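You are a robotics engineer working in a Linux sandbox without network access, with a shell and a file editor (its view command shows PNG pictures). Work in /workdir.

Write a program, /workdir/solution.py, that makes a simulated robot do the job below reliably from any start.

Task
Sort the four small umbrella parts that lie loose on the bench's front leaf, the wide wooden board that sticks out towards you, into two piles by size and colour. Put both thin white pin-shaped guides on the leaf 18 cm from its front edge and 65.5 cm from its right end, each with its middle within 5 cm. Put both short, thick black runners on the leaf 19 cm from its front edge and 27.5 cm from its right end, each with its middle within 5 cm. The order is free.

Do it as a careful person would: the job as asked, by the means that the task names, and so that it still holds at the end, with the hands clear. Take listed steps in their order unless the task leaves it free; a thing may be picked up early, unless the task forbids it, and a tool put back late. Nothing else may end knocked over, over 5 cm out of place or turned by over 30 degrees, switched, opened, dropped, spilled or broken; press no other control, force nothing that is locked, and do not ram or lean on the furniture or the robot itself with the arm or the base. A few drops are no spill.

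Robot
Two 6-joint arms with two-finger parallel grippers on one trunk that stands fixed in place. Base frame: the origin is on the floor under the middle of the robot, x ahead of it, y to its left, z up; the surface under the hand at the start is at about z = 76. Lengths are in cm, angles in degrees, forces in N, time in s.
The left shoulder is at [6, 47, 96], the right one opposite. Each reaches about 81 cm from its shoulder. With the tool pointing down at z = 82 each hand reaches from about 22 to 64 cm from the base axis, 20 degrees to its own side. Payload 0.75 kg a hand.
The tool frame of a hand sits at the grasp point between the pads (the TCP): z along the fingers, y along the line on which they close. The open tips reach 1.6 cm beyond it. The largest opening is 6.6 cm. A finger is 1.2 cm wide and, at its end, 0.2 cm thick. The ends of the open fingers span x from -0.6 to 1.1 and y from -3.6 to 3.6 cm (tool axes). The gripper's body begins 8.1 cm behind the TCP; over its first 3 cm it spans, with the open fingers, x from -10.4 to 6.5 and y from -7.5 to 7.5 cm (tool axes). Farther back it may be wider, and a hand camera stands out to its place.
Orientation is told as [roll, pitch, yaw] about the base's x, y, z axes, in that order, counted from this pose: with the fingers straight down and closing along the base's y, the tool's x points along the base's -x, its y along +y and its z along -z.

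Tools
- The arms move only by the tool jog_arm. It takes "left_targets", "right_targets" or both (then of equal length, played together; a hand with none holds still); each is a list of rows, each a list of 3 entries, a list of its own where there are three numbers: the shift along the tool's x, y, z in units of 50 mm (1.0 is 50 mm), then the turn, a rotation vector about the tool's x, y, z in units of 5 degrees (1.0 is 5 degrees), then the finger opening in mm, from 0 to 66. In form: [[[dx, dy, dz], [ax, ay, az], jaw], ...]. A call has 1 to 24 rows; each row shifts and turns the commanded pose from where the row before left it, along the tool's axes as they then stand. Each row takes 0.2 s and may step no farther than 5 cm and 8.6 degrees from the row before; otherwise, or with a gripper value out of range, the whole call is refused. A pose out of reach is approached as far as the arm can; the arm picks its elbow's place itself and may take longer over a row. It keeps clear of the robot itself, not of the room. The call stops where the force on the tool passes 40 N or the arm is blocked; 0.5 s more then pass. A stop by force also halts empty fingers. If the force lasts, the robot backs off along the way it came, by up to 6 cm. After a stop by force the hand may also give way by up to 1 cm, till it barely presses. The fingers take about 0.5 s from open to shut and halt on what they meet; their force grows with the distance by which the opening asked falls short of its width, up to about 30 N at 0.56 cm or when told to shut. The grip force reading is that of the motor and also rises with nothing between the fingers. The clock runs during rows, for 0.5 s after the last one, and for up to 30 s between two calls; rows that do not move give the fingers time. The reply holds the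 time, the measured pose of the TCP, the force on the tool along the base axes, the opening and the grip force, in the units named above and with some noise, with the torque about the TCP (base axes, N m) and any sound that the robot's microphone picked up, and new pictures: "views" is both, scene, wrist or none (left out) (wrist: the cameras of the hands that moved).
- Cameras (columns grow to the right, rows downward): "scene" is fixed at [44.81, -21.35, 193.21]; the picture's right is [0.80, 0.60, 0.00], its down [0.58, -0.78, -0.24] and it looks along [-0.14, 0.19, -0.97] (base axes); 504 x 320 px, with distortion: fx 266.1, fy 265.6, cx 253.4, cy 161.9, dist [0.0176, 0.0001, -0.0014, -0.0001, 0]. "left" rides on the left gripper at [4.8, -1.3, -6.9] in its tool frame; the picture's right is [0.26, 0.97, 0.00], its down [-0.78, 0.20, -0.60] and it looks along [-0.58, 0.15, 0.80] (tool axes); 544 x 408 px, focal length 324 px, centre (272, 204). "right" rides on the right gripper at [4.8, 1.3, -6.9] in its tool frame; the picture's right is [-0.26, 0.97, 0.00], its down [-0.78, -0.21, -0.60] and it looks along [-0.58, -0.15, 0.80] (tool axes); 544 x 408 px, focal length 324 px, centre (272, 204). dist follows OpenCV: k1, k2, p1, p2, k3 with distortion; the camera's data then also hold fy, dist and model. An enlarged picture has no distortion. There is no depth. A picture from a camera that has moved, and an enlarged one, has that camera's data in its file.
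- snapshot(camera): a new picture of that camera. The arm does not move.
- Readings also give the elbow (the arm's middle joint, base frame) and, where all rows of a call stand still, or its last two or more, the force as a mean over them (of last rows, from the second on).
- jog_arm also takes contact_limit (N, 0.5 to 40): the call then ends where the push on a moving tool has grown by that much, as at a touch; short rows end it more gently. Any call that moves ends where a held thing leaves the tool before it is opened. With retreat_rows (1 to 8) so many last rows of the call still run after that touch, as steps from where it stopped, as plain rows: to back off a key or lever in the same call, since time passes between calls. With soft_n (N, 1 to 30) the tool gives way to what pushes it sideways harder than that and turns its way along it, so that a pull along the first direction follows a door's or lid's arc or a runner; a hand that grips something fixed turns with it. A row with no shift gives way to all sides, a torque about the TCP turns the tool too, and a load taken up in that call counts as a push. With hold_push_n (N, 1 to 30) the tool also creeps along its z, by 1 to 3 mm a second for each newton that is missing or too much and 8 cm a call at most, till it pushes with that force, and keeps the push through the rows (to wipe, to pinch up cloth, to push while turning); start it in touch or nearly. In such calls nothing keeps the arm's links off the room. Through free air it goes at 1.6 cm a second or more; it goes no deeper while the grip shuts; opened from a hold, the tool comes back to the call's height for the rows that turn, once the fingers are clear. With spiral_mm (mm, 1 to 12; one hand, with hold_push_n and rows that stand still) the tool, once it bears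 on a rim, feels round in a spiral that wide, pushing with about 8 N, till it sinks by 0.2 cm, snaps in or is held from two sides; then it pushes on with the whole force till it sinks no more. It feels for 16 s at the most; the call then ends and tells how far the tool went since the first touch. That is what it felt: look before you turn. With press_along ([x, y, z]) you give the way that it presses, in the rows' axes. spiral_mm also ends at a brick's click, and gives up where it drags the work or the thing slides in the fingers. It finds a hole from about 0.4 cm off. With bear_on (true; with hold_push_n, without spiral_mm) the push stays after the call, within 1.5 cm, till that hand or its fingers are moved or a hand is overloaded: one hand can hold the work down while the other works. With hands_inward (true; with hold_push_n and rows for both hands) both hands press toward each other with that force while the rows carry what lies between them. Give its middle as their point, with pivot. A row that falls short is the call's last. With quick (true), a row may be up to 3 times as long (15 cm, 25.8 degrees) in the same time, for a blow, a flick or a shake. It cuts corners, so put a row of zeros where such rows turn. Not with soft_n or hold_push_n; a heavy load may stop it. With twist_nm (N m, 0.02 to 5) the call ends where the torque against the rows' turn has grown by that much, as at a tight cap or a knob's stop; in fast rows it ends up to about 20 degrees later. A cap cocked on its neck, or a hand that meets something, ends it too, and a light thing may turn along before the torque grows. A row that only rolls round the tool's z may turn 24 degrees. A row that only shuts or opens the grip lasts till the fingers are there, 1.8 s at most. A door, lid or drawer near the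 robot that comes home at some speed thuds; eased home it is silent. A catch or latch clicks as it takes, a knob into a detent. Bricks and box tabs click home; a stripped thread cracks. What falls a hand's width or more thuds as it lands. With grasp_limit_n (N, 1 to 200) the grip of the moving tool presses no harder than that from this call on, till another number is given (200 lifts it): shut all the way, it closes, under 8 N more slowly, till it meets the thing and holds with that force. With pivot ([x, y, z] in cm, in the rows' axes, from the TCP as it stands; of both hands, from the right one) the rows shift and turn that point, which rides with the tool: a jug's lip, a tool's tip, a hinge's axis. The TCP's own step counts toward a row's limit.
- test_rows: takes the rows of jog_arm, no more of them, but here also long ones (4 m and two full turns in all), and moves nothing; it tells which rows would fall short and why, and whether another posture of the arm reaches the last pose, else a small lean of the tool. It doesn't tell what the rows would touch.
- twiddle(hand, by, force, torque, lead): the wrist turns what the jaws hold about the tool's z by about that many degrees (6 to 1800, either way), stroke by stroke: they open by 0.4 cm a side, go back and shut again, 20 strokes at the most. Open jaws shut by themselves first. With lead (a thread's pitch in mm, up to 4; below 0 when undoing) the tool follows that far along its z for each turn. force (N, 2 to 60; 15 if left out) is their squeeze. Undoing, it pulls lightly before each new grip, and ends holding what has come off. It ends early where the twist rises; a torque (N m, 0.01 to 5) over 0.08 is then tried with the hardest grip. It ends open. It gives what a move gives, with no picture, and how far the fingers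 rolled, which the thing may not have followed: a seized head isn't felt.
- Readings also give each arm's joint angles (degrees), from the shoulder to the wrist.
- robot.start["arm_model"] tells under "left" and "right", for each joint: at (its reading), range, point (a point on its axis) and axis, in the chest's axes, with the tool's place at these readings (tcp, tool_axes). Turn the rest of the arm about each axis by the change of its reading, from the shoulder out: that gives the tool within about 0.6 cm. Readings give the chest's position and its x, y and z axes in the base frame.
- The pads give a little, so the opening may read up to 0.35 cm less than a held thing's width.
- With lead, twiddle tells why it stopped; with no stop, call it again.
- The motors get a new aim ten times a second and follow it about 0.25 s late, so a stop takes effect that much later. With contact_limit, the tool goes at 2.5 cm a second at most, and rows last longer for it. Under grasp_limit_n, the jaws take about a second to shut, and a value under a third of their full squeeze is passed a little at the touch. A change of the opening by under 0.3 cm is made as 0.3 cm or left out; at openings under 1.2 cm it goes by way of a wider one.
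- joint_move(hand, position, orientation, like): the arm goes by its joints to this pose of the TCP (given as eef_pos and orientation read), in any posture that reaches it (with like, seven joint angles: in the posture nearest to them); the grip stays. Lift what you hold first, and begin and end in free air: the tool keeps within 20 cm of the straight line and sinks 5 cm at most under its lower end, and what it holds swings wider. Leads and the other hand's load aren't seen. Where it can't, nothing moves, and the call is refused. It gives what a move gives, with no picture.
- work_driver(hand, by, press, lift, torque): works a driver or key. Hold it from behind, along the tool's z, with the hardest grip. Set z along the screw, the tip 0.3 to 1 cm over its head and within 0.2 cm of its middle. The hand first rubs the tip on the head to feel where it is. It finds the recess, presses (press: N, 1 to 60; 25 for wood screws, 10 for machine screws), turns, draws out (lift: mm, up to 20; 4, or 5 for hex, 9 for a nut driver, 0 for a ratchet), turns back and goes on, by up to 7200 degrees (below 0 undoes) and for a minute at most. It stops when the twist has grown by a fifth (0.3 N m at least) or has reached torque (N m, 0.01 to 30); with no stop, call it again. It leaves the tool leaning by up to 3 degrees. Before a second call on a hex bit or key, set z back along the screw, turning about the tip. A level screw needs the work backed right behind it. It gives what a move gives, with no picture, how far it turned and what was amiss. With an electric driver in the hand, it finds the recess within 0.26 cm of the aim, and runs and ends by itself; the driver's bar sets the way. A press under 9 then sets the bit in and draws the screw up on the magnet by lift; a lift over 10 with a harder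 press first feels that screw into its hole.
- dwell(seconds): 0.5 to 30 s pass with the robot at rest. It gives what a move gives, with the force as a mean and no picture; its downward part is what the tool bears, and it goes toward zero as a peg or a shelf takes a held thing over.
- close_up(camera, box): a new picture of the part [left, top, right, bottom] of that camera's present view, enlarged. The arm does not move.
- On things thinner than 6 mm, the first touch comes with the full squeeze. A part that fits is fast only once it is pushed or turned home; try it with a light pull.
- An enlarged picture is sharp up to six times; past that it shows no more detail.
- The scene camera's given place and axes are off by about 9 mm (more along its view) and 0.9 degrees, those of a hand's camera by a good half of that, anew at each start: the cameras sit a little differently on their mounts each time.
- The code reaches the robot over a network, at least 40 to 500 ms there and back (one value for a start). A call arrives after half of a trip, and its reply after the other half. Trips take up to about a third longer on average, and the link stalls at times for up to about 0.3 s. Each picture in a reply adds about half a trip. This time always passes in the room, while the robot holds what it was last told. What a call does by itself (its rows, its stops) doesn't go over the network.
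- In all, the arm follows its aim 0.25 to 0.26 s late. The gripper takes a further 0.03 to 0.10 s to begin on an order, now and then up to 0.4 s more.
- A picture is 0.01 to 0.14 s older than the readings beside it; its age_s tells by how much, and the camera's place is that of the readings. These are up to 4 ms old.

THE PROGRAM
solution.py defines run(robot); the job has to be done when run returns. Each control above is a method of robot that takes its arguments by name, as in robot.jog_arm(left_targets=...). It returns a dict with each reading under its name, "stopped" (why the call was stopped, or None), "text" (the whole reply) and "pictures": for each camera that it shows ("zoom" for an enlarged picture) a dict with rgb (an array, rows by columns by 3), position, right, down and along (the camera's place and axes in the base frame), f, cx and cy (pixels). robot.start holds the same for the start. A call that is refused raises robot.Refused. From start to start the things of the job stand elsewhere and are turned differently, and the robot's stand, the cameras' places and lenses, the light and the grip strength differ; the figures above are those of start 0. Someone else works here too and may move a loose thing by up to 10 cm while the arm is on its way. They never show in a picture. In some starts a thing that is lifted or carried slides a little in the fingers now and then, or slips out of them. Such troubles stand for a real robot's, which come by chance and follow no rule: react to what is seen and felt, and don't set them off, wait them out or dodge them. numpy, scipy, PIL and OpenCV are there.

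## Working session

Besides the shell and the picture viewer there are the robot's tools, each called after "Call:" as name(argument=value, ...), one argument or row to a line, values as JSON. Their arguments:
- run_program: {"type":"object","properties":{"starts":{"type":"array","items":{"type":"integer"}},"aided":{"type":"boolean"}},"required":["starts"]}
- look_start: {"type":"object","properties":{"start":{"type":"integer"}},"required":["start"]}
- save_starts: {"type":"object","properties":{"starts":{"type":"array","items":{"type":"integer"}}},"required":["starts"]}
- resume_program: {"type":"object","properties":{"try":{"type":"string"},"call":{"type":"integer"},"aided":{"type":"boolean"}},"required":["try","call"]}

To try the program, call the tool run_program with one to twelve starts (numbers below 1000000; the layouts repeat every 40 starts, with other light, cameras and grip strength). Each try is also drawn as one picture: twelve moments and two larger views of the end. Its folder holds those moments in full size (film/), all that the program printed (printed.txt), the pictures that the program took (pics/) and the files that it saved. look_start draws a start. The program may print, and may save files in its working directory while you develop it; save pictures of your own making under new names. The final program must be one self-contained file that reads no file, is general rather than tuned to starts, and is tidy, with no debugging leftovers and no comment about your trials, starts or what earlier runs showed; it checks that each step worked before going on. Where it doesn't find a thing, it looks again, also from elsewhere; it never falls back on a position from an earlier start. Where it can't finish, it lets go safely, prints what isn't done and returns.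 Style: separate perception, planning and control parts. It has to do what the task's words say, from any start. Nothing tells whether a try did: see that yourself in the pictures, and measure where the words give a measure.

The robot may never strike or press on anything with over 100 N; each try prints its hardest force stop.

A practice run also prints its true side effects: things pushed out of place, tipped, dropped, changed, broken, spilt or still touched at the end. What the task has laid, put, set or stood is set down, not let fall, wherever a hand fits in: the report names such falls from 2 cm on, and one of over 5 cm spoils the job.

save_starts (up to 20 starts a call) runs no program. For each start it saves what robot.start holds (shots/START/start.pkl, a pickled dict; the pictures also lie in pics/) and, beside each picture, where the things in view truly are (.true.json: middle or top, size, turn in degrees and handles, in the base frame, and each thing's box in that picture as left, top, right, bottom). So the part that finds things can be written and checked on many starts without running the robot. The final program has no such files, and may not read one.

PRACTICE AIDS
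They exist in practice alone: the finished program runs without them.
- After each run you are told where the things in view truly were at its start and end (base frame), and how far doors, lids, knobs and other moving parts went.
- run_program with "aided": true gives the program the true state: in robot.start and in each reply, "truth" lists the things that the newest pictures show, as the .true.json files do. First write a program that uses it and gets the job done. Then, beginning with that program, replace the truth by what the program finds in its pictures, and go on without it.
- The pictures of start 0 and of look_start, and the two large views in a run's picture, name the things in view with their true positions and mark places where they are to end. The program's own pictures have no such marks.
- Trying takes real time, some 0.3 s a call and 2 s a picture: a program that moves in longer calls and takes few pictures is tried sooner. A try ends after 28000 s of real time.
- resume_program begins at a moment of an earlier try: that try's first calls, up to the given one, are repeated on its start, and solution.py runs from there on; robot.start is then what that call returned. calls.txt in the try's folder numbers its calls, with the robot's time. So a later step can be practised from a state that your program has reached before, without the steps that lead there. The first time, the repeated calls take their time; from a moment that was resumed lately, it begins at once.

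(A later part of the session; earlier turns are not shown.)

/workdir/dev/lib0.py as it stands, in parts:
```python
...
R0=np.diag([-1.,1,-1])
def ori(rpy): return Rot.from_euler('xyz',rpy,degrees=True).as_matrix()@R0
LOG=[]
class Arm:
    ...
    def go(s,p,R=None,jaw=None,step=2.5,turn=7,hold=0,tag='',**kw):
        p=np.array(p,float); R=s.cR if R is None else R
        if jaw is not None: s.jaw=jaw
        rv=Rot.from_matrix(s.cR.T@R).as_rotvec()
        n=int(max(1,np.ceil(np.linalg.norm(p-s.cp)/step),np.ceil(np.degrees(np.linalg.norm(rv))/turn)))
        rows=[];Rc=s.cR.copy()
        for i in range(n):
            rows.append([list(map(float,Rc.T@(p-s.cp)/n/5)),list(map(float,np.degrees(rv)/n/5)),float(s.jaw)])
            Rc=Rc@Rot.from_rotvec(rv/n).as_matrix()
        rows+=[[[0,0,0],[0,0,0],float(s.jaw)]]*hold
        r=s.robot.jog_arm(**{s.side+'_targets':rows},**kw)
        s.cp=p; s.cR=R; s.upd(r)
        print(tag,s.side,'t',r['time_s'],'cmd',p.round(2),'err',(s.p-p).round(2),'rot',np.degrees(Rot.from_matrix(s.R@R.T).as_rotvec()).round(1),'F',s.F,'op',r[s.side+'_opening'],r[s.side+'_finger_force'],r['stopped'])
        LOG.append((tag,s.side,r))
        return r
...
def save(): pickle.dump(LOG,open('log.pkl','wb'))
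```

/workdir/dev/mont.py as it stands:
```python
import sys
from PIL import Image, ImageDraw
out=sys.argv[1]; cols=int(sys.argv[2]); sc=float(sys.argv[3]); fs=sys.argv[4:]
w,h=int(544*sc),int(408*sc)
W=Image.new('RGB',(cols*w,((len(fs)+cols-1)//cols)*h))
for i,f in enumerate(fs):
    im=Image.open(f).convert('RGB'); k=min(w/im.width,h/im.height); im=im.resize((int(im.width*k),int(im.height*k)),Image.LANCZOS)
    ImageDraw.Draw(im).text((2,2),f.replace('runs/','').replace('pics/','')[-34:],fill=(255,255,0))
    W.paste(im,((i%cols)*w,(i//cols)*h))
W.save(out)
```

Call:
run_program(
  starts=[0,1,2],
  aided=true,
)

```text
start 0: the program ran to its end; ended at 231 s after 220 calls; force stops 0; side effects: none; picture: runs/004_start0/film.png
truly, at the start (base frame, cm): white spring guide middle [37.7, 0.9, 76.4], turned 109.0 degrees; bench front leaf top [40.0, 13.0, 76.0], turned -90.0 degrees; black runner middle [46.9, -5.3, 77.6], turned -142.0 degrees; white spring guide middle [30.0, 1.6, 76.4], turned 17.0 degrees; black runner middle [41.5, -6.2, 77.6], turned 179.0 degrees; umbrella shaft middle [61.1, -15.0, 77.8], turned -78.0 degrees; umbrella shaft middle [58.9, -11.5, 76.7], turned -80.0 degrees; umbrella shaft middle [61.4, -15.0, 76.7], turned -81.0 degrees; umbrella shaft middle [62.9, -16.2, 77.9], turned -80.0 degrees; umbrella shaft middle [63.8, -18.7, 76.7], turned -80.0 degrees; umbrella shaft middle [64.7, -15.0, 78.7], turned -81.0 degrees; umbrella shaft middle [64.3, -15.8, 77.5], turned -80.0 degrees; umbrella shaft middle [66.4, -20.1, 77.9], turned -81.0 degrees; umbrella shaft middle [66.7, -15.2, 79.1], turned -80.0 degrees; umbrella shaft middle [65.4, -16.4, 76.7], turned -80.0 degrees; umbrella shaft middle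 [67.2, -16.7, 77.8], turned -81.0 degrees
truly, at the end (base frame, cm): white spring guide middle [37.7, 0.9, 76.4], turned 109.0 degrees; bench front leaf top [40.0, 13.0, 76.0], turned -90.0 degrees; black runner middle [46.9, -5.3, 77.6], turned -142.0 degrees; white spring guide middle [30.0, 1.6, 76.4], turned 17.0 degrees; black runner middle [41.5, -6.2, 77.6], turned 179.0 degrees; umbrella shaft middle [61.1, -15.0, 77.8], turned -78.0 degrees; spring coil middle [63.9, -55.2, 77.5], slid to -0.0 (shut 0.0, open -5.5)
truly, parts that move: spring coil slides from 0 (shut) to -55 (open) mm: -0 at the start, -0 to -0 on the way, -0 at the end
[-0.2 -0.2  0.2] F [7.2 7.8 2.6] op 6.6 0.1 None
x- right t 209.9 cmd [ 33.89 -12.28  84.  ] err [ 0.17 -0.03 -0.41] rot [-0.6  0.3  0.2] F [ 9.4 11.6 -0.6] op 6.6 0.1 None
x- right t 210.9 cmd [ 33.19 -12.28  84.  ] err [ 0.09 -0.04 -0.9 ] rot [-1.2  0.7  0.2] F [13.4 14.5 -4. ] op 6.6 0.1 None
x- right t 211.8 cmd [ 32.49 -12.28  84.  ] err [ 0.05 -0.11 -0.95] rot [-1.2  0.7  0.2] F [13.1 15.9 -4.6] op 6.6 0.1 None
y+ right t 212.8 cmd [ 32.49 -11.58  84.  ] err [-0.12 -0.4  -0.75] rot [-1.   0.5  0.1] F [-4.1 -7.1 -6.5] op 6.6 0.0 None
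y+ right t 213.8 cmd [ 32.49 -10.88  84.  ] err [-0.03 -0.25 -0.06] rot [-0.3  0.   0.2] F [ -8.  -12.2  -1.6] op 6.6 0.0 None
y+ right t 214.7 cmd [ 32.49 -10.18  84.  ] err [ 0.06 -0.22  0.34] rot [ 0.1 -0.3  0.2] F [-10.8 -15.5   0.5] op 6.6 0.0 None
y+ right t 215.7 cmd [32.49 -9.48 84.  ] err [ 0.05 -0.19  0.41] rot [ 0.2 -0.4  0.2] F [ -9.9 -15.   -0.3] op 6.6 0.0 None
y- right t 216.7 cmd [ 32.49 -10.18  84.  ] err [0.05 0.23 0.11] rot [-0.1 -0.1  0.1] F [6.  9.5 2.4] op 6.6 0.2 None
y- right t 217.6 cmd [ 32.49 -10.88  84.  ] err [ 0.    0.08 -0.58] rot [-0.7  0.4  0.1] F [ 9.7 14.7 -1.8] op 6.6 0.0 None
y- right t 218.6 cmd [ 32.49 -11.58  84.  ] err [-0.05 -0.   -1.  ] rot [-1.2  0.7  0.1] F [11.1 16.8 -4.6] op 6.6 0.1 None
y- right t 219.6 cmd [ 32.49 -12.28  84.  ] err [-0.07  0.03 -0.89] rot [-1.2  0.7  0.1] F [10.9 16.1 -5.2] op 6.6 0.1 None
z+ right t 220.5 cmd [ 32.49 -12.28  85.2 ] err [-0.16 -0.2  -1.25] rot [-1.3  0.8  0.1] F [ 2.9  5.6 -8.4] op 6.6 0.0 None
z+ right t 221.5 cmd [ 32.49 -12.28  86.4 ] err [-0.3  -0.4  -1.39] rot [-1.6  1.   0.1] F [-2.2 -1.6 -9.3] op 6.6 0.1 None
z+ right t 222.5 cmd [ 32.49 -12.28  87.6 ] err [-0.33 -0.45 -1.43] rot [-1.7  1.   0.1] F [-1.3 -2.  -8.8] op 6.6 0.0 None
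z+ right t 223.4 cmd [ 32.49 -12.28  88.8 ] err [-0.26 -0.36 -1.4 ] rot [-1.7  1.   0.1] F [ -2.4  -1.9 -10.9] op 6.6 0.1 None
z- right t 224.3 cmd [ 32.49 -12.28  87.6 ] err [ 0.05  0.06 -0.2 ] rot [-0.5  0.2  0.1] F [6.7 9.4 1.2] op 6.6 0.0 None
z- right t 225.3 cmd [ 32.49 -12.28  86.4 ] err [0.14 0.17 0.6 ] rot [ 0.4 -0.5  0.1] F [3.6 5.2 4.8] op 6.6 0.1 None
z- right t 226.3 cmd [ 32.49 -12.28  85.2 ] err [0.19 0.27 0.83] rot [ 0.6 -0.6  0.1] F [3.4 4.4 6.1] op 6.6 0.0 None
z- right t 227.2 cmd [ 32.49 -12.28  84.  ] err [0.18 0.26 0.83] rot [ 0.6 -0.6  0.1] F [2.2 3.7 6.2] op 6.6 0.0 None
 right t 231.3 cmd [ 30. -35. 100.] err [ 0.24  0.22 -0.27] rot [0.1 0.1 0.7] F [12.8  7.4  2.1] op 6.6 0.0 None

start 1: the program ran to its end; ended at 189 s after 220 calls; force stops 0; side effects: none; picture: runs/004_start1/film.png
truly, at the start (base frame, cm): white spring guide middle [41.7, 9.9, 76.4], turned 107.0 degrees; bench front leaf top [35.0, 18.0, 76.0], turned -90.0 degrees; black runner middle [31.7, -6.4, 77.6], turned 1.0 degrees; white spring guide middle [30.5, 9.8, 76.4], turned 64.0 degrees; black runner middle [25.9, -6.5, 77.6], turned 57.0 degrees; umbrella shaft middle [56.1, -10.0, 77.8], turned -78.0 degrees; umbrella shaft middle [58.0, -11.2, 77.9], turned -80.0 degrees; umbrella shaft middle [56.4, -10.0, 76.7], turned -81.0 degrees; umbrella shaft middle [53.9, -6.5, 76.7], turned -80.0 degrees; umbrella shaft middle [58.8, -13.7, 76.7], turned -80.0 degrees; umbrella shaft middle [59.7, -10.0, 78.7], turned -81.0 degrees; umbrella shaft middle [59.3, -10.8, 77.5], turned -80.0 degrees; umbrella shaft middle [61.4, -15.1, 77.9], turned -81.0 degrees; umbrella shaft middle [61.7, -10.2, 79.1], turned -80.0 degrees; umbrella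 shaft middle [60.4, -11.3, 76.7], turned -80.0 degrees; umbrella shaft middle [62.5, -15.2, 76.7], turned -80.0 degrees
truly, at the end (base frame, cm): white spring guide middle [41.7, 9.9, 76.4], turned 107.0 degrees; bench front leaf top [35.0, 18.0, 76.0], turned -90.0 degrees; black runner middle [31.7, -6.4, 77.6], turned 1.0 degrees; white spring guide middle [30.5, 9.8, 76.4], turned 64.0 degrees; black runner middle [25.9, -6.5, 77.6], turned 57.0 degrees; spring coil middle [58.9, -50.2, 77.5], slid to -0.0 (shut 0.0, open -5.5); spring coil middle [58.5, -51.7, 77.0], slid to -0.0 (shut 0.0, open -5.5); spring coil middle [62.0, -49.9, 78.9], slid to 0.0 (shut 0.0, open -5.5); spring coil middle [63.2, -50.1, 78.9], slid to 0.0 (shut 0.0, open -5.5); spring coil middle [65.1, -51.7, 78.8], slid to 0.0 (shut 0.0, open -5.5); umbrella shaft middle [58.8, -13.7, 76.7], turned -80.0 degrees; umbrella shaft middle [56.1, -10.0, 77.8], turned -78.0 degrees
truly, parts that move: spring coil slides from 0 (shut) to -55 (open) mm: -0 at the start, -0 to -0 on the way, 0 at the end
4.1 2.9] op 6.59 0.1 None
x- right t 171.3 cmd [ 33.89 -12.28  84.  ] err [ 0.17  0.04 -0.15] rot [-0.2 -0.1 -0.1] F [7.3 8.2 0. ] op 6.59 0.1 None
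x- right t 172.0 cmd [ 33.19 -12.28  84.  ] err [ 0.1  -0.2  -0.72] rot [-0.9  0.5 -0. ] F [11.2 11.4 -4.4] op 6.59 0.1 None
x- right t 172.8 cmd [ 32.49 -12.28  84.  ] err [ 0.03 -0.19 -0.86] rot [-1.   0.5 -0.1] F [ 9.9 12.8 -4.6] op 6.59 0.1 None
y+ right t 173.5 cmd [ 32.49 -11.58  84.  ] err [-0.06 -0.39 -0.55] rot [-0.6  0.1 -0.1] F [-3.3 -5.2 -5.1] op 6.59 0.0 None
y+ right t 174.3 cmd [ 32.49 -10.88  84.  ] err [-0.02 -0.17  0.16] rot [ 0.1 -0.3 -0.1] F [ -6.7 -10.2  -1.5] op 6.59 0.1 None
y+ right t 175.1 cmd [ 32.49 -10.18  84.  ] err [ 0.02 -0.1   0.51] rot [ 0.5 -0.6 -0.1] F [ -8.3 -13.    0.9] op 6.59 0.1 None
y+ right t 175.8 cmd [32.49 -9.48 84.  ] err [ 0.16 -0.24  0.46] rot [ 0.5 -0.6 -0.1] F [ -8.5 -13.6   1. ] op 6.59 0.1 None
y- right t 176.6 cmd [ 32.49 -10.18  84.  ] err [-0.08  0.1   0.1 ] rot [-0.1 -0.1 -0.1] F [4.2 8.2 2.8] op 6.59 0.1 None
y- right t 177.3 cmd [ 32.49 -10.88  84.  ] err [-0.1  -0.14 -0.64] rot [-0.8  0.4 -0. ] F [ 8.2 12.9 -3.1] op 6.59 0.1 None
y- right t 178.1 cmd [ 32.49 -11.58  84.  ] err [-0.12 -0.09 -0.88] rot [-1.1  0.5 -0. ] F [ 9.5 13.  -4.5] op 6.59 0.1 None
y- right t 178.8 cmd [ 32.49 -12.28  84.  ] err [-0.07 -0.06 -0.78] rot [-1.   0.5 -0. ] F [ 9.6 13.9 -4.8] op 6.59 0.1 None
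z+ right t 179.6 cmd [ 32.49 -12.28  85.2 ] err [-0.18 -0.31 -1.04] rot [-1.   0.5 -0. ] F [ 1.8  4.3 -7.8] op 6.59 0.1 None
z+ right t 180.3 cmd [ 32.49 -12.28  86.4 ] err [-0.19 -0.3  -1.09] rot [-1.2  0.7 -0. ] F [ 0.4  0.9 -8.5] op 6.59 0.1 None
z+ right t 181.1 cmd [ 32.49 -12.28  87.6 ] err [-0.2  -0.34 -1.17] rot [-1.2  0.7 -0. ] F [ 0.  -1.1 -8.4] op 6.59 0.1 None
z+ right t 181.9 cmd [ 32.49 -12.28  88.8 ] err [-0.13 -0.23 -1.16] rot [-1.2  0.7 -0. ] F [-0.1  0.  -7.6] op 6.59 0.1 None
z- right t 182.6 cmd [ 32.49 -12.28  87.6 ] err [ 0.   -0.04 -0.2 ] rot [-0.4  0.1 -0.1] F [ 7.3 11.  -0.5] op 6.59 0.1 None
z- right t 183.4 cmd [ 32.49 -12.28  86.4 ] err [0.13 0.1  0.64] rot [ 0.5 -0.6 -0.1] F [2.4 3.5 5.4] op 6.59 0.1 None
z- right t 184.2 cmd [ 32.49 -12.28  85.2 ] err [0.14 0.14 0.91] rot [ 0.8 -0.8 -0. ] F [1.8 1.3 5.7] op 6.59 0.0 None
z- right t 184.9 cmd [ 32.49 -12.28  84.  ] err [0.12 0.09 0.81] rot [ 0.6 -0.7 -0. ] F [1.4 1.6 5.6] op 6.59 0.0 None
 right t 188.7 cmd [ 30. -35. 100.] err [ 0.23  0.1  -0.23] rot [ 0.3 -0.1  0.6] F [11.   6.5  0.6] op 6.59 0.1 None

start 2: the program ran to its end; ended at 221 s after 220 calls; force stops 0; side effects: none; picture: runs/004_start2/film.png
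truly, at the start (base frame, cm): white spring guide middle [43.2, 6.3, 76.4], turned -125.0 degrees; bench front leaf top [40.0, 18.0, 76.0], turned -90.0 degrees; black runner middle [49.3, -5.6, 77.6], turned -125.0 degrees; white spring guide middle [35.5, 3.9, 76.4], turned -105.0 degrees; black runner middle [41.2, -3.4, 77.6], turned 125.0 degrees; umbrella shaft middle [61.1, -10.0, 77.8], turned -78.0 degrees; umbrella shaft middle [58.9, -6.5, 76.7], turned -80.0 degrees; umbrella shaft middle [61.4, -10.0, 76.7], turned -81.0 degrees; umbrella shaft middle [62.9, -11.2, 77.9], turned -80.0 degrees; umbrella shaft middle [63.8, -13.7, 76.7], turned -80.0 degrees; umbrella shaft middle [64.7, -10.0, 78.7], turned -81.0 degrees; umbrella shaft middle [64.3, -10.8, 77.5], turned -80.0 degrees; umbrella shaft middle [66.4, -15.1, 77.9], turned -81.0 degrees; umbrella shaft middle [66.7, -10.2, 79.1], turned -80.0 degrees; umbrella shaft middle [65.4, -11.4, 76.7], turned -80.0 degrees; umbrella shaft middle [67.2, -11.7, 77.8], turned -81.0 degrees
truly, at the end (base frame, cm): white spring guide middle [43.2, 6.3, 76.4], turned -125.0 degrees; bench front leaf top [40.0, 18.0, 76.0], turned -90.0 degrees; black runner middle [49.3, -5.6, 77.6], turned -125.0 degrees; white spring guide middle [35.5, 3.9, 76.4], turned -105.0 degrees; black runner middle [41.2, -3.4, 77.6], turned 125.0 degrees; spring coil middle [63.9, -50.2, 77.5], slid to -0.0 (shut 0.0, open -5.5); spring coil middle [63.5, -51.7, 77.0], slid to -0.0 (shut 0.0, open -5.5)
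truly, parts that move: spring coil slides from 0 (shut) to -55 (open) mm: -0 at the start, -0 to -0 on the way, -0 at the end
ot [ 0.2 -0.1 -0. ] F [1.7 0.9 1. ] op 6.6 0.1 None
x- right t 200.6 cmd [ 33.89 -12.28  84.  ] err [ 0.05 -0.01 -0.33] rot [-0.6  0.5 -0. ] F [ 8.4  9.3 -0.6] op 6.6 0.1 None
x- right t 201.5 cmd [ 33.19 -12.28  84.  ] err [ 0.01 -0.07 -0.85] rot [-1.   0.8  0.1] F [11.8 12.7 -2.8] op 6.6 0.1 None
x- right t 202.4 cmd [ 32.49 -12.28  84.  ] err [ 0.03 -0.05 -0.85] rot [-1.   0.8 -0. ] F [12.2 13.  -4.3] op 6.6 0.0 None
y+ right t 203.3 cmd [ 32.49 -11.58  84.  ] err [-0.1  -0.25 -0.62] rot [-0.7  0.5 -0. ] F [-3.3 -5.6 -5.1] op 6.6 0.1 None
y+ right t 204.2 cmd [ 32.49 -10.88  84.  ] err [-0.03 -0.05  0.11] rot [ 0.1  0.  -0. ] F [ -7.7 -11.6  -0.2] op 6.6 0.1 None
y+ right t 205.3 cmd [ 32.49 -10.18  84.  ] err [ 0.03 -0.01  0.35] rot [ 0.4 -0.2 -0. ] F [ -7.8 -13.4  -0.6] op 6.6 0.1 None
y+ right t 206.2 cmd [32.49 -9.48 84.  ] err [ 0.03 -0.    0.39] rot [ 0.4 -0.2 -0. ] F [ -7.3 -13.1   0. ] op 6.6 0.1 None
y- right t 207.1 cmd [ 32.49 -10.18  84.  ] err [-0.08  0.29 -0.01] rot [-0.2  0.2 -0.2] F [5.  8.1 1.8] op 6.6 0.0 None
y- right t 208.0 cmd [ 32.49 -10.88  84.  ] err [-0.25  0.11 -0.72] rot [-0.8  0.7 -0.1] F [ 9.1 12.1 -2.7] op 6.6 0.1 None
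y- right t 208.9 cmd [ 32.49 -11.58  84.  ] err [-0.28  0.12 -0.99] rot [-1.1  0.8 -0.1] F [ 9.4 15.1 -3.7] op 6.6 0.0 None
y- right t 209.8 cmd [ 32.49 -12.28  84.  ] err [-0.16  0.07 -0.89] rot [-1.1  0.8 -0.2] F [10.1 13.3 -3. ] op 6.6 0.1 None
z+ right t 210.7 cmd [ 32.49 -12.28  85.2 ] err [-0.27 -0.13 -1.13] rot [-1.1  0.8 -0.1] F [ 0.8  2.8 -7.7] op 6.6 0.2 None
z+ right t 211.6 cmd [ 32.49 -12.28  86.4 ] err [-0.34 -0.22 -1.21] rot [-1.2  1.  -0.1] F [-1.6 -0.8 -8.1] op 6.6 0.0 None
z+ right t 212.5 cmd [ 32.49 -12.28  87.6 ] err [-0.33 -0.21 -1.24] rot [-1.2  1.  -0.1] F [-1.2 -1.8 -9.6] op 6.6 0.0 None
z+ right t 213.4 cmd [ 32.49 -12.28  88.8 ] err [-0.32 -0.15 -1.25] rot [-1.2  1.  -0.1] F [-1.  -0.8 -8.8] op 6.6 0.0 None
z- right t 214.3 cmd [ 32.49 -12.28  87.6 ] err [-0.07  0.15 -0.02] rot [-0.3  0.2 -0.1] F [3.5 5.8 1.6] op 6.6 0.0 None
z- right t 215.2 cmd [ 32.49 -12.28  86.4 ] err [0.07 0.33 0.68] rot [ 0.5 -0.4 -0.2] F [1.8 2.1 6.3] op 6.6 0.1 None
z- right t 216.2 cmd [ 32.49 -12.28  85.2 ] err [0.13 0.34 0.8 ] rot [ 0.6 -0.5 -0.2] F [1.3 2.9 5.5] op 6.6 0.1 None
z- right t 217.0 cmd [ 32.49 -12.28  84.  ] err [0.16 0.36 0.81] rot [ 0.5 -0.4 -0.2] F [2.5 2.4 5.3] op 6.6 0.1 None
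 right t 220.9 cmd [ 30. -35. 100.] err [ 0.11  0.28 -0.29] rot [0.3 0.4 0.7] F [9.3 5.4 0. ] op 6.6 0.0 None
```

```bash
cd /workdir; cat > dev/an2.py <<'E'
import pickle,numpy as np,sys
from scipy.spatial.transform import Rotation as Rot
np.set_printoptions(precision=2,suppress=True,linewidth=150)
J=[0,1,3,4,5,6]
class K:
    def __init__(s,m):
        s.q0=np.array(m['at'])[J]; s.pt=np.array(m['point'])[J]+[0,0,96]; s.ax=np.array(m['axis'])[J]; s.tcp=np.array(m['tcp'])+[0,0,96]; s.R=np.array(m['tool_axes']).T
    def fk(s,q):
        R=np.eye(3);t=np.zeros(3);A=[];P=[]
        for i in range(6):
            A.append(R@s.ax[i]);P.append(R@s.pt[i]+t)
            Ri=Rot.from_rotvec(s.ax[i]*np.radians(q[i]-s.q0[i])).as_matrix()
            t=t+R@(s.pt[i]-Ri@s.pt[i]);R=R@Ri
        p=R@s.tcp+t;A=np.array(A)
        return p,R@s.R,np.vstack([np.cross(A,p-np.array(P)).T,A.T])
    def ik(s,p,R,q):
        q=np.array(q,float)
        for i in range(10):
            p1,R1,Jm=s.fk(q); e=np.r_[p-p1,Rot.from_matrix(R@R1.T).as_rotvec()]
            q+=np.degrees(np.linalg.solve(Jm,e))
        return q
if __name__=='__main__':
  for st in range(3):
    m,D=pickle.load(open(f'runs/004_start{st}/D.pkl','rb'))
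    for side in('left','right'):
        k=K(m[side]);prev=None;rec=[]
        for n,d in enumerate([d for d in D if d[0]==side]):
            q=np.array(d[5])[J]; qc=k.ik(d[1],d[2],q); qm=k.ik(d[3],d[4],q)
            if prev is not None:
                rec.append(np.r_[qm-prev,qc-qm])
                if st==0 and side=='left' and (n<30 or d[-1] in('far','down')): print(d[-1],'q',q[:3],'dq',qm-prev,'lead',qc-qm,'fkerr',np.abs(k.fk(q)[0]-d[3]).max().round(2))
            prev=qm
        rec=np.array(rec)
        print(st,side)
        for sg in(1,-1):
            print('  ',sg,' '.join('%5.2f±%.2f'%(rec[sg*rec[:,j]>0.25,6+j].mean(),rec[sg*rec[:,j]>0.25,6+j].std()) if (sg*rec[:,j]>0.25).any() else '    -     ' for j in range(6)))
E
python3 dev/an2.py
```

```text
down q [ 42.4  21.  103.4] dq [-0.02  5.88  3.03 -0.   -9.61  0.08] lead [ 0.14  0.86  0.65 -0.08 -0.6   0.25] fkerr 0.05
still q [ 42.4  21.1 103.5] dq [-0.    0.07  0.09  0.   -0.16 -0.  ] lead [ 0.14  0.79  0.57 -0.08 -0.44  0.25] fkerr 0.04
x+ q [ 42.1  21.8 103.1] dq [-0.39  0.68 -0.41  0.01  0.02 -0.39] lead [-0.13  0.9  -0.36 -0.09  0.09 -0.01] fkerr 0.04
x+ q [ 41.4  22.6 101.7] dq [-0.74  0.76 -1.33  0.09  0.64 -0.79] lead [-0.03  0.94 -0.39 -0.18  0.02  0.14] fkerr 0.04
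x+ q [ 40.8  23.4 100.4] dq [-0.59  0.86 -1.36  0.01  0.5  -0.59] lead [-0.06  0.9  -0.43 -0.19  0.09  0.11] fkerr 0.02
x+ q [40.1 24.4 98.9] dq [-0.62  0.91 -1.5   0.01  0.6  -0.62] lead [-0.05  0.82 -0.35 -0.19  0.1   0.12] fkerr 0.05
x- q [40.5 24.4 99.4] dq [ 0.3   0.06  0.51 -0.02 -0.15  0.3 ] lead [ 0.26 -0.07  0.56 -0.17 -0.35  0.42] fkerr 0.04
x- q [ 41.1  24.4 100.9] dq [ 0.65  0.01  1.49 -0.02 -0.66  0.66] lead [ 0.23 -0.9   0.46 -0.16 -0.28  0.38] fkerr 0.01
x- q [ 41.8  24.2 102.2] dq [ 0.75 -0.17  1.34 -0.08 -0.54  0.8 ] lead [ 0.11 -1.53  0.49 -0.08 -0.3   0.22] fkerr 0.05
x- q [ 42.4  23.4 103.5] dq [ 0.6  -0.85  1.26  0.1  -0.48  0.53] lead [ 0.17 -1.46  0.56 -0.19 -0.37  0.34] fkerr 0.03
y+ q [ 42.1  22.7 104.7] dq [-0.33 -0.66  1.18 -0.01 -0.52 -0.32] lead [-0.23 -1.51  0.58 -0.18 -0.34 -0.07] fkerr 0.03
y+ q [ 41.3  21.9 105.9] dq [-0.84 -0.82  1.26 -0.02 -0.44 -0.83] lead [-0.14 -1.4   0.49 -0.16 -0.37  0.02] fkerr 0.04
y+ q [ 40.6  21.2 107.1] dq [-0.71 -0.76  1.24 -0.02 -0.48 -0.7 ] lead [-0.19 -1.32  0.39 -0.14 -0.35 -0.05] fkerr 0.04
y+ q [ 39.7  20.5 108.3] dq [-0.89 -0.63  1.16  0.07 -0.6  -0.93] lead [-0.08 -1.37  0.35 -0.21 -0.19  0.1 ] fkerr 0.03
y- q [ 40.3  20.5 108.1] dq [ 0.58 -0.   -0.22  0.03 -0.06  0.56] lead [ 0.11 -0.69 -0.54 -0.23  0.31  0.32] fkerr 0.02
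y- q [ 40.9  20.5 107. ] dq [ 0.63  0.   -1.11  0.03  0.39  0.61] lead [ 0.25 -0.01 -0.58 -0.26  0.38  0.47] fkerr 0.02
y- q [ 41.7  20.5 105.9] dq [ 0.77  0.02 -1.14 -0.08  0.62  0.82] lead [ 0.22  0.67 -0.62 -0.18  0.23  0.39] fkerr 0.02
y- q [ 42.4  21.  104.7] dq [ 0.79  0.41 -1.15  0.08  0.39  0.74] lead [ 0.16  0.97 -0.67 -0.26  0.33  0.38] fkerr 0.03
z+ q [ 42.5  21.1 104.1] dq [ 0.02  0.08 -0.6  -0.08  1.86  0.07] lead [ 0.14 -0.4  -0.71 -0.18  0.4   0.3 ] fkerr 0.04
z+ q [ 42.5  20.8 103.3] dq [ 0.06 -0.25 -0.81  0.01  1.9   0.07] lead [ 0.08 -1.38 -0.64 -0.18  0.46  0.24] fkerr 0.01
z+ q [ 42.5  19.6 102.5] dq [-0.02 -1.22 -0.83 -0.    2.05 -0.01] lead [ 0.1  -1.32 -0.63 -0.18  0.4   0.25] fkerr 0.03
z+ q [ 42.5  18.5 101.4] dq [-0.01 -1.05 -1.07  0.08  2.04 -0.04] lead [ 0.11 -1.36 -0.48 -0.26  0.36  0.29] fkerr 0.02
z- q [ 42.5  18.5 101.5] dq [ 0.01 -0.03  0.08 -0.09 -1.25  0.05] lead [ 0.09 -0.24  0.35 -0.17 -0.4   0.24] fkerr 0.01
z- q [ 42.5  18.4 102.4] dq [ 0.01 -0.07  0.96 -0.01 -2.02  0.02] lead [ 0.08  0.99  0.22 -0.16 -0.36  0.22] fkerr 0.04
z- q [ 42.5  19.7 103. ] dq [-0.04  1.31  0.53  0.09 -1.91  0.01] lead [ 0.11  0.91  0.42 -0.24 -0.41  0.21] fkerr 0.01
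z- q [ 42.5  21.  103.7] dq [-0.01  1.26  0.73  0.01 -1.99 -0.02] lead [ 0.12  0.95  0.33 -0.25 -0.35  0.23] fkerr 0.01
far q [45.  37.2 64.1] dq [  2.58  16.28 -39.67  -0.33  23.93  47.12] lead [ 0.06  1.05 -1.1   0.12  0.44  0.27] fkerr 0.04
down q [45.  41.2 67.7] dq [-0.02  3.92  3.67  0.08 -8.    0.07] lead [ 0.07  0.87  0.31  0.04 -0.37  0.19] fkerr 0.05
still q [45.  41.3 67.7] dq [ 0.01  0.14 -0.04  0.   -0.    0.  ] lead [ 0.07  0.73  0.34  0.03 -0.37  0.19] fkerr 0.05
far q [45.3 34.8 71.8] dq [ 0.26 -6.31  3.96  0.16  4.41 20.31] lead [ 0.15 -1.79  0.44 -0.11  0.09  0.42] fkerr 0.04
down q [45.5 36.4 76.5] dq [ 0.17  1.59  4.7  -0.11 -8.31  0.4 ] lead [-0.02  0.87  0.34  0.   -0.45  0.02] fkerr 0.03
far q [ 53.5  12.3 106.8] dq [  7.95 -24.2   30.44   0.01  -4.68   6.14] lead [ 0.39 -1.09  0.41  0.   -0.12  0.39] fkerr 0.05
down q [ 53.5  16.3 111.1] dq [  0.03   4.05   4.24  -0.01 -10.13   0.03] lead [ 0.36  1.15  0.32  0.01 -0.44  0.36] fkerr 0.03
0 left
   1  0.19±0.08  0.92±0.14  0.43±0.14     -       0.25±0.14  0.30±0.11
   -1 -0.15±0.08 -1.53±0.31 -0.59±0.16  0.12±0.00 -0.36±0.12 -0.05±0.12
0 right
   1  0.16±0.06  0.65±0.11  0.73±0.14     -       0.05±0.10  0.06±0.09
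   -1 -0.18±0.04 -1.70±0.17 -0.44±0.11     -      -0.51±0.10 -0.36±0.12
1 left
   1  0.25±0.12  0.66±0.19  0.52±0.24     -       0.15±0.15  0.49±0.16
   -1 -0.12±0.11 -1.45±0.31 -0.43±0.22  0.02±0.00 -0.30±0.12  0.11±0.17
1 right
   1  0.23±0.11  0.97±0.20  0.32±0.29     -       0.35±0.24  0.07±0.14
   -1 -0.15±0.09 -1.45±0.24 -0.59±0.33     -      -0.25±0.20 -0.25±0.13
2 left
   1  0.20±0.05  0.86±0.16  0.39±0.16     -       0.15±0.17  0.46±0.15
   -1 -0.12±0.06 -1.46±0.34 -0.64±0.16     -      -0.38±0.16  0.03±0.15
2 right
   1  0.13±0.06  0.61±0.12  0.68±0.18     -       0.12±0.20  0.24±0.20
   -1 -0.19±0.07 -1.55±0.19 -0.28±0.17  0.01±0.00 -0.57±0.13 -0.26±0.24
```

```bash
cd /workdir; python3 - <<'E'
import pickle,numpy as np,cv2,json
from PIL import Image
tiles=[]
for s in range(20):
    d=pickle.load(open(f'shots/{s}/start.pkl','rb')); p=d['pictures']['scene']
    leaf=[t for t in json.load(open(f'shots/{s}/pics/000_scene.true.json'))['things'] if 'leaf' in t['name']][0]['top']
    xs=np.arange(85,0,-0.4); ys=np.arange(90,-70,-0.4)
    X,Y=np.meshgrid(xs,ys,indexing='ij'); D=np.stack([X,Y,0*X+76],-1)-p['position']
    a=D@p['right']/(D@p['along']); b=D@p['down']/(D@p['along']); r2=a*a+b*b; k=p['dist']
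    g=1+k[0]*r2+k[1]*r2*r2
    u=p['cx']+p['f']*(a*g+2*k[2]*a*b+k[3]*(r2+2*a*a)); v=p['cy']+p['fy']*(b*g+k[2]*(r2+2*b*b)+2*k[3]*a*b)
    im=cv2.remap(p['rgb'],u.astype('f4')-.5,v.astype('f4')-.5,cv2.INTER_LINEAR)
    cx,cy=leaf[0]-14,leaf[1]-62.5
    cv2.drawMarker(im,(int((90-cy)/.4),int((85-cx)/.4)),(0,255,0),cv2.MARKER_CROSS,10)
    cv2.putText(im,str(s),(3,15),0,.5,(255,255,0))
    tiles.append(im); print(s,k,end='; ')
Image.fromarray(np.vstack([np.hstack(tiles[i:i+4]) for i in range(0,20,4)])).save('dev/m.png')
E
python3 dev/mont.py dev/m2.png 5 0.58 shots/{1,3,5,7,9,11,13,15,17,19}/pics/000_left.png shots/{2,4,6,8,10,12,14,16,18,19}/pics/000_right.png
```

```text
0 [ 0.0176  0.0001 -0.0014 -0.0001  0.    ]; 1 [ 0.0176  0.0001 -0.0014 -0.0001  0.    ]; 2 [ 0.0176  0.0001 -0.0014 -0.0001  0.    ]; 3 [ 0.0176  0.0001 -0.0014 -0.0001  0.    ]; 4 [ 0.0176  0.0001 -0.0014 -0.0001  0.    ]; 5 [ 0.0176  0.0001 -0.0014 -0.0001  0.    ]; 6 [ 0.0176  0.0001 -0.0014 -0.0001  0.    ]; 7 [ 0.0176  0.0001 -0.0014 -0.0001  0.    ]; 8 [ 0.0176  0.0001 -0.0014 -0.0001  0.    ]; 9 [ 0.0176  0.0001 -0.0014 -0.0001  0.    ]; 10 [ 0.0176  0.0001 -0.0014 -0.0001  0.    ]; 11 [ 0.0176  0.0001 -0.0014 -0.0001  0.    ]; 12 [ 0.0176  0.0001 -0.0014 -0.0001  0.    ]; 13 [ 0.0176  0.0001 -0.0014 -0.0001  0.    ]; 14 [ 0.0176  0.0001 -0.0014 -0.0001  0.    ]; 15 [ 0.0176  0.0001 -0.0014 -0.0001  0.    ]; 16 [ 0.0176  0.0001 -0.0014 -0.0001  0.    ]; 17 [ 0.0176  0.0001 -0.0014 -0.0001  0.    ]; 18 [ 0.0176  0.0001 -0.0014 -0.0001  0.    ]; 19 [ 0.0176  0.0001 -0.0014 -0.0001  0.    ]; 
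```

View /workdir/dev/m.png

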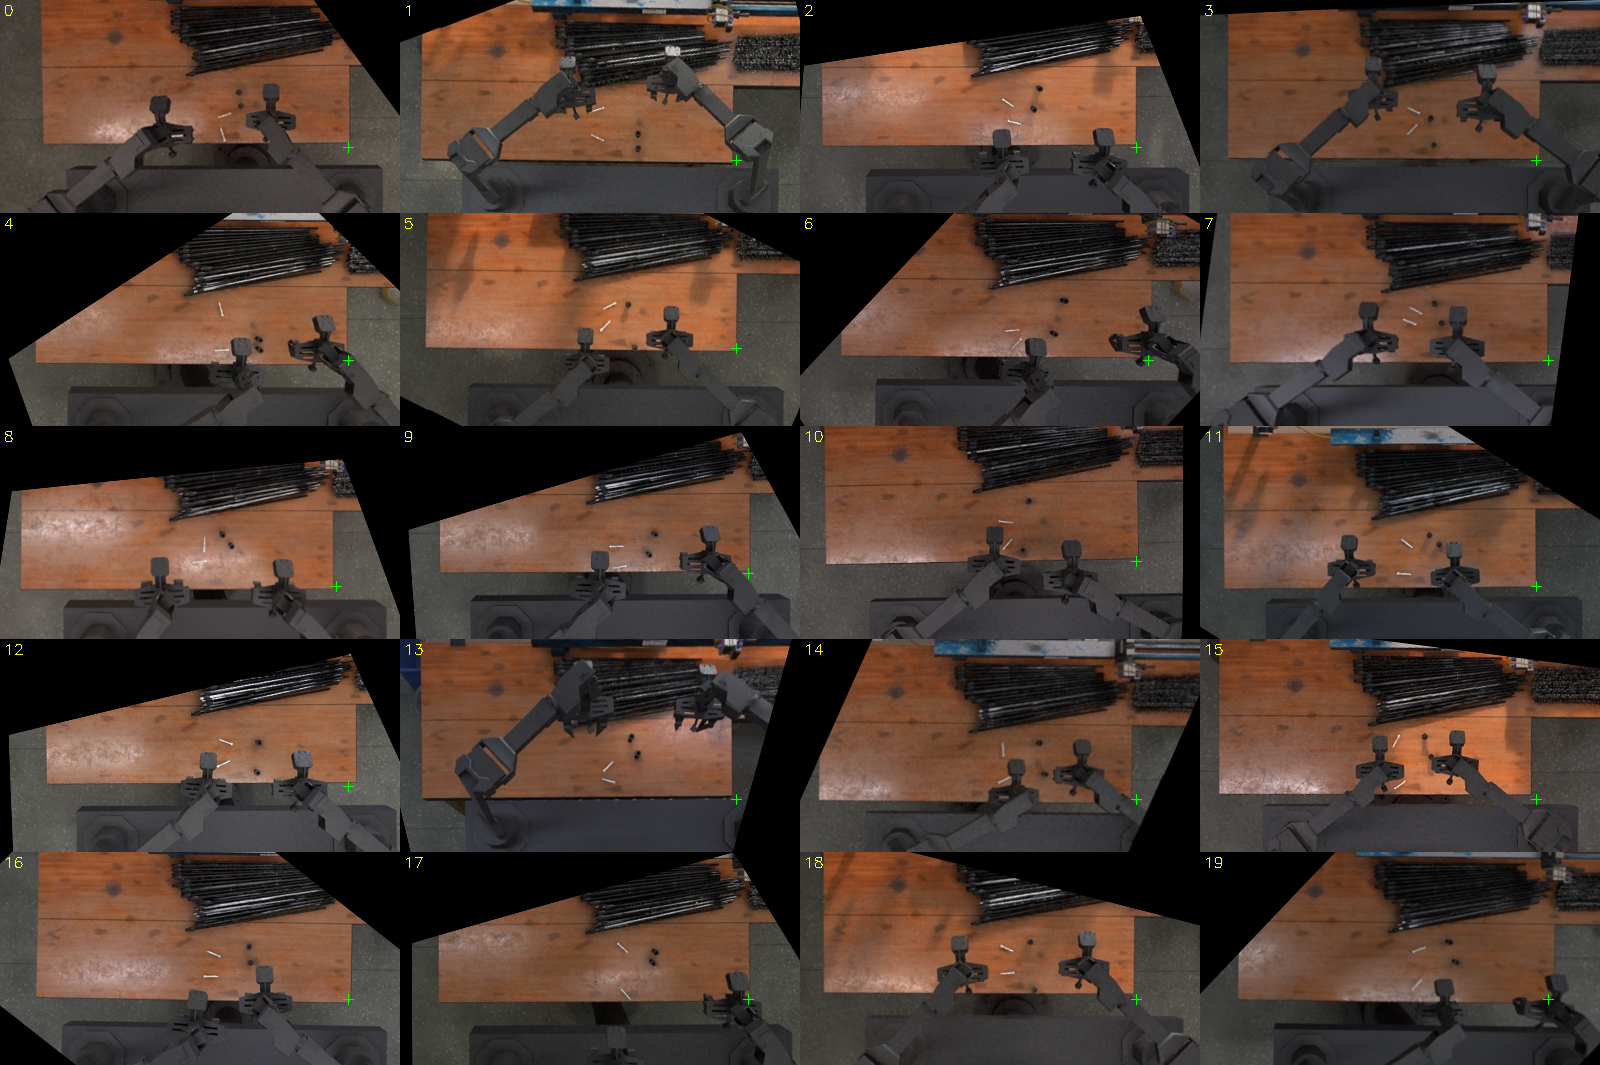

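View /workdir/dev/m2.png

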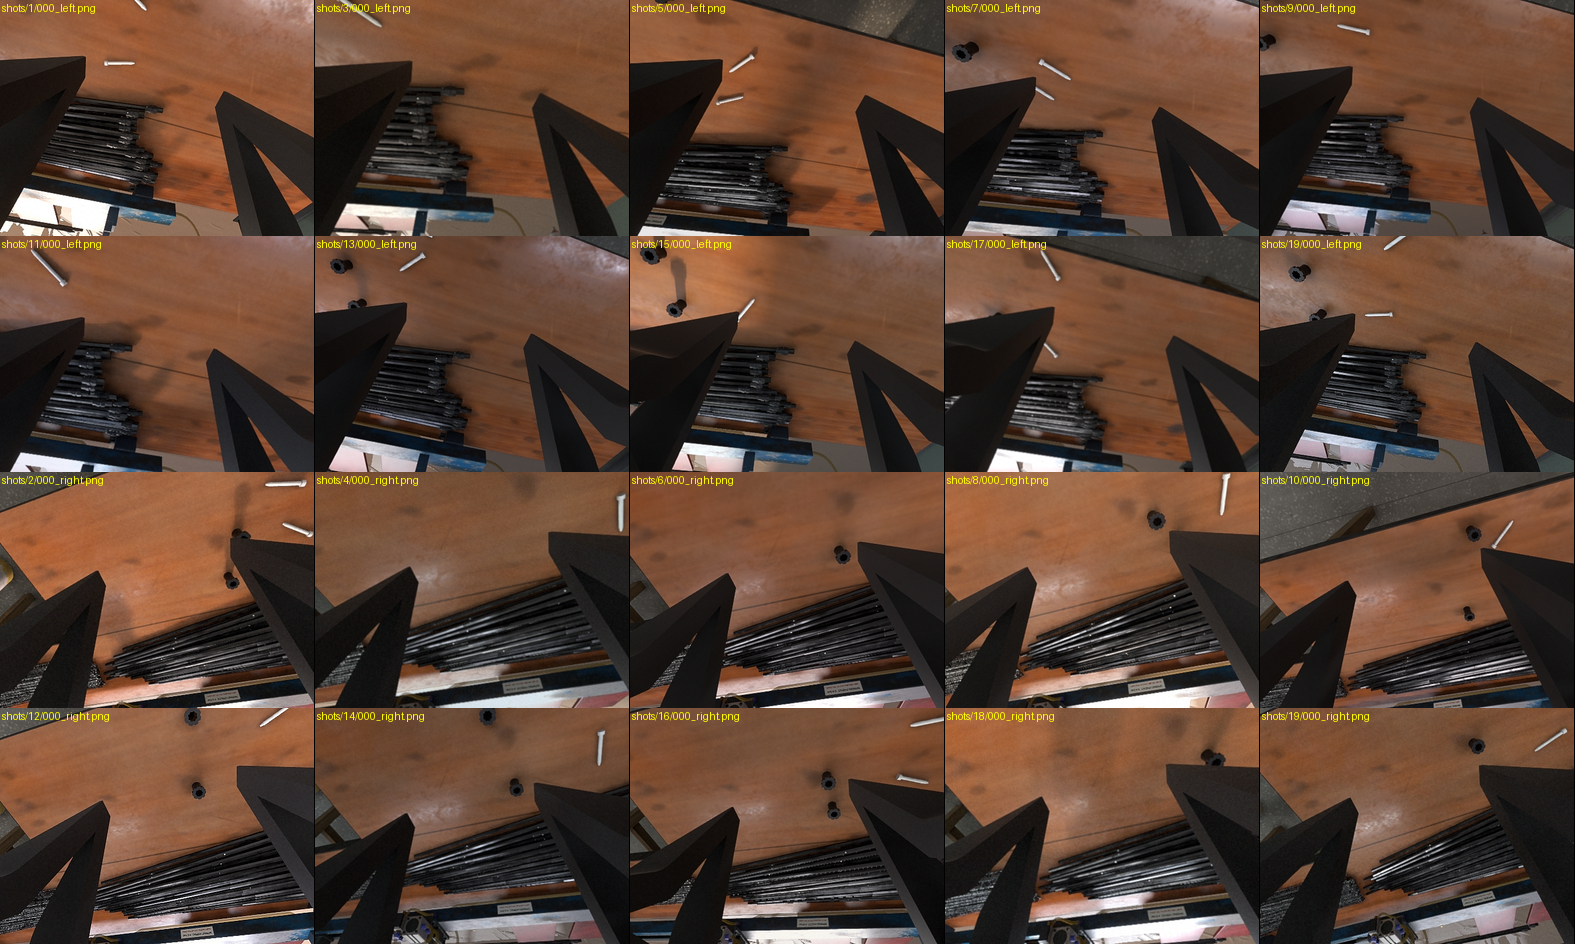

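```bash
cd /workdir; sed -i 's/^        print(tag,s.side/        if VERB: print(tag,s.side/; s/^LOG=\[\]/LOG=[]; VERB=False/' dev/lib0.py; cat > dev/e3.py <<'E'
def run(robot):
    rng=np.random.default_rng(1)
    D=[]
    arms={s:Arm(robot,s) for s in('left','right')}
    L,Rr=arms['left'],arms['right']
    L.go([33,12,98],R0); Rr.go([33,-22,100],R0)
    Rr.go([33,-6,100],ori([0,-50,90]),views='wrist',tag='side')
    L.go([33,12,98],ori([0,0,-90])); LOG.append(('side','right',robot.snapshot(camera='right')))
    Rr.go([30,-30,100],R0); L.go([30,35,100],R0)
    for side,sg in(('left',1),('right',-1)):
        A=arms[side]
        A.go([30,sg*32,81],R0)
        for j in (66,40,20,0): A.go(A.cp,jaw=j,hold=2,views='wrist',tag='jaw')
        A.go(A.cp+[0,0,5],jaw=30)
        for yaw in (0,90,-90):
          out=[]
          for x in (28,26,25,24,23,22,21):
            R=ori([0,0,yaw]); rv=np.degrees(Rot.from_matrix(A.cR.T@R).as_rotvec())/5
            r=robot.test_rows(**{side+'_targets':[[(A.cR.T@(np.array([x,sg*5,86])-A.cp)/5).tolist(),rv.tolist(),30],[[0,0,8.4/5],[0,0,0],30]]})
            out.append((x,{k:v for k,v in r.items() if k not in('truth','pictures')}))
          LOG.append(('test',side,(yaw,out)))
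        def go(p,R=None,**k):
            r=A.go(p,R,**k); D.append((side,A.cp.copy(),A.cR.copy(),A.p.copy(),A.R.copy(),r[side+'_joint angles'],A.F,r['stopped'],k.get('tag')))
        for reach,lean in ((30,0),(38,0),(45,0),(52,0),(57,0),(62,15),(68,33),(50,30)):
            c=np.array([6+reach*.66,sg*(47-reach*.75),84]); R=ori([0,-lean,-sg*49])
            if reach<40: c=np.array([6+reach*.9,sg*(47-reach*.436),84])
            go(c+[0,0,6],R,tag='far')
            for d in (-1,-1,-1,-1,1,1,1,1): go(A.cp+[0,0,d*1.5],tag='z')
        A.go([30,sg*35,100],R0)
    pickle.dump((robot.start['arm_model'],D),open('D.pkl','wb')); save()
E
cat dev/lib0.py dev/e3.py > solution.py
```

```text
(no output)
```

Call:
run_program(
  starts=[3,8],
  aided=true,
)

```text
start 3: the program ran to its end; ended at 247 s after 207 calls; force stops 0; side effects: none; picture: runs/005_start3/film.png
truly, at the start (base frame, cm): white spring guide middle [40.4, 5.6, 76.4], turned 64.0 degrees; bench front leaf top [35.0, 18.0, 76.0], turned -90.0 degrees; black runner middle [36.9, -1.1, 77.6], turned 78.0 degrees; white spring guide middle [32.8, 6.1, 76.4], turned 134.0 degrees; black runner middle [26.5, -2.3, 77.6], turned -88.0 degrees; umbrella shaft middle [53.9, -6.5, 76.7], turned -80.0 degrees; umbrella shaft middle [56.1, -10.0, 77.8], turned -78.0 degrees; umbrella shaft middle [56.4, -10.0, 76.7], turned -81.0 degrees; umbrella shaft middle [57.9, -11.2, 77.9], turned -80.0 degrees; umbrella shaft middle [59.7, -10.0, 78.7], turned -81.0 degrees; umbrella shaft middle [58.8, -13.7, 76.7], turned -80.0 degrees; umbrella shaft middle [59.3, -10.8, 77.5], turned -80.0 degrees; umbrella shaft middle [61.7, -10.2, 79.1], turned -80.0 degrees; umbrella shaft middle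 [61.4, -15.1, 77.9], turned -81.0 degrees; umbrella shaft middle [66.0, -4.8, 77.7], turned -82.0 degrees; umbrella shaft middle [60.4, -11.4, 76.7], turned -80.0 degrees
truly, at the end (base frame, cm): white spring guide middle [40.4, 5.6, 76.4], turned 64.0 degrees; bench front leaf top [35.0, 18.0, 76.0], turned -90.0 degrees; black runner middle [36.9, -1.1, 77.6], turned 78.0 degrees; white spring guide middle [32.8, 6.1, 76.4], turned 134.0 degrees; black runner middle [26.5, -2.3, 77.6], turned -88.0 degrees; spring coil middle [58.9, -50.2, 77.5], slid to -0.0 (shut 0.0, open -5.5); spring coil middle [58.5, -51.7, 77.0], slid to -0.0 (shut 0.0, open -5.5); spring coil middle [62.0, -49.9, 78.9], slid to 0.0 (shut 0.0, open -5.5); spring coil middle [63.2, -50.2, 78.9], slid to 0.0 (shut 0.0, open -5.5); spring coil middle [65.1, -51.7, 78.8], slid to 0.0 (shut 0.0, open -5.5); umbrella shaft middle [58.8, -13.7, 76.7], turned -80.0 degrees; umbrella shaft middle [56.1, -10.0, 77.8], turned -78.0 degrees; umbrella shaft middle [61.4, -15.1, 77.9], turned -81.0 degrees; umbrella shaft middle [57.9, -11.2, 77.9], turned -80.0 degrees
truly, parts that move: spring coil slides from 0 (shut) to -55 (open) mm: -0 at the start, -0 to -0 on the way, 0 at the end

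start 8: the program ran to its end; ended at 171 s after 207 calls; force stops 0; side effects: none; picture: runs/005_start8/film.png
truly, at the start (base frame, cm): white spring guide middle [39.2, 7.1, 76.4], turned -3.0 degrees; bench front leaf top [35.0, 18.0, 76.0], turned -90.0 degrees; black runner middle [43.6, 0.2, 77.6], turned -10.0 degrees; white spring guide middle [32.3, 9.1, 76.4], turned 97.0 degrees; black runner middle [39.1, -3.3, 77.6], turned -37.0 degrees; umbrella shaft middle [56.1, -10.0, 77.8], turned -78.0 degrees; umbrella shaft middle [53.9, -6.5, 76.7], turned -80.0 degrees; umbrella shaft middle [57.9, -11.2, 77.9], turned -80.0 degrees; umbrella shaft middle [56.4, -10.0, 76.7], turned -81.0 degrees; umbrella shaft middle [59.7, -10.0, 78.7], turned -81.0 degrees; umbrella shaft middle [59.3, -10.8, 77.5], turned -80.0 degrees; umbrella shaft middle [58.8, -13.7, 76.7], turned -80.0 degrees; umbrella shaft middle [61.7, -10.2, 79.1], turned -80.0 degrees; umbrella shaft middle [61.4, -15.1, 77.9], turned -81.0 degrees; umbrella shaft middle [60.4, -11.4, 76.7], turned -80.0 degrees; umbrella shaft middle [62.2, -11.7, 77.8], turned -81.0 degrees
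truly, at the end (base frame, cm): white spring guide middle [39.2, 7.1, 76.4], turned -3.0 degrees; bench front leaf top [35.0, 18.0, 76.0], turned -90.0 degrees; black runner middle [43.6, 0.2, 77.6], turned -10.0 degrees; white spring guide middle [32.3, 9.1, 76.4], turned 97.0 degrees; black runner middle [39.1, -3.3, 77.6], turned -37.0 degrees; spring coil middle [58.9, -50.2, 77.5], slid to -0.0 (shut 0.0, open -5.5); spring coil middle [58.5, -51.7, 77.0], slid to -0.0 (shut 0.0, open -5.5); spring coil middle [62.0, -49.9, 78.9], slid to 0.0 (shut 0.0, open -5.5); spring coil middle [63.2, -50.2, 78.9], slid to 0.0 (shut 0.0, open -5.5); spring coil middle [65.1, -51.7, 78.8], slid to 0.0 (shut 0.0, open -5.5); umbrella shaft middle [58.8, -13.7, 76.7], turned -80.0 degrees; umbrella shaft middle [56.1, -10.0, 77.8], turned -78.0 degrees; umbrella shaft middle [61.4, -15.1, 77.9], turned -81.0 degrees; umbrella shaft middle [57.9, -11.2, 77.9], turned -80.0 degrees
truly, parts that move: spring coil slides from 0 (shut) to -55 (open) mm: -0 at the start, -0 to -0 on the way, 0 at the end
```

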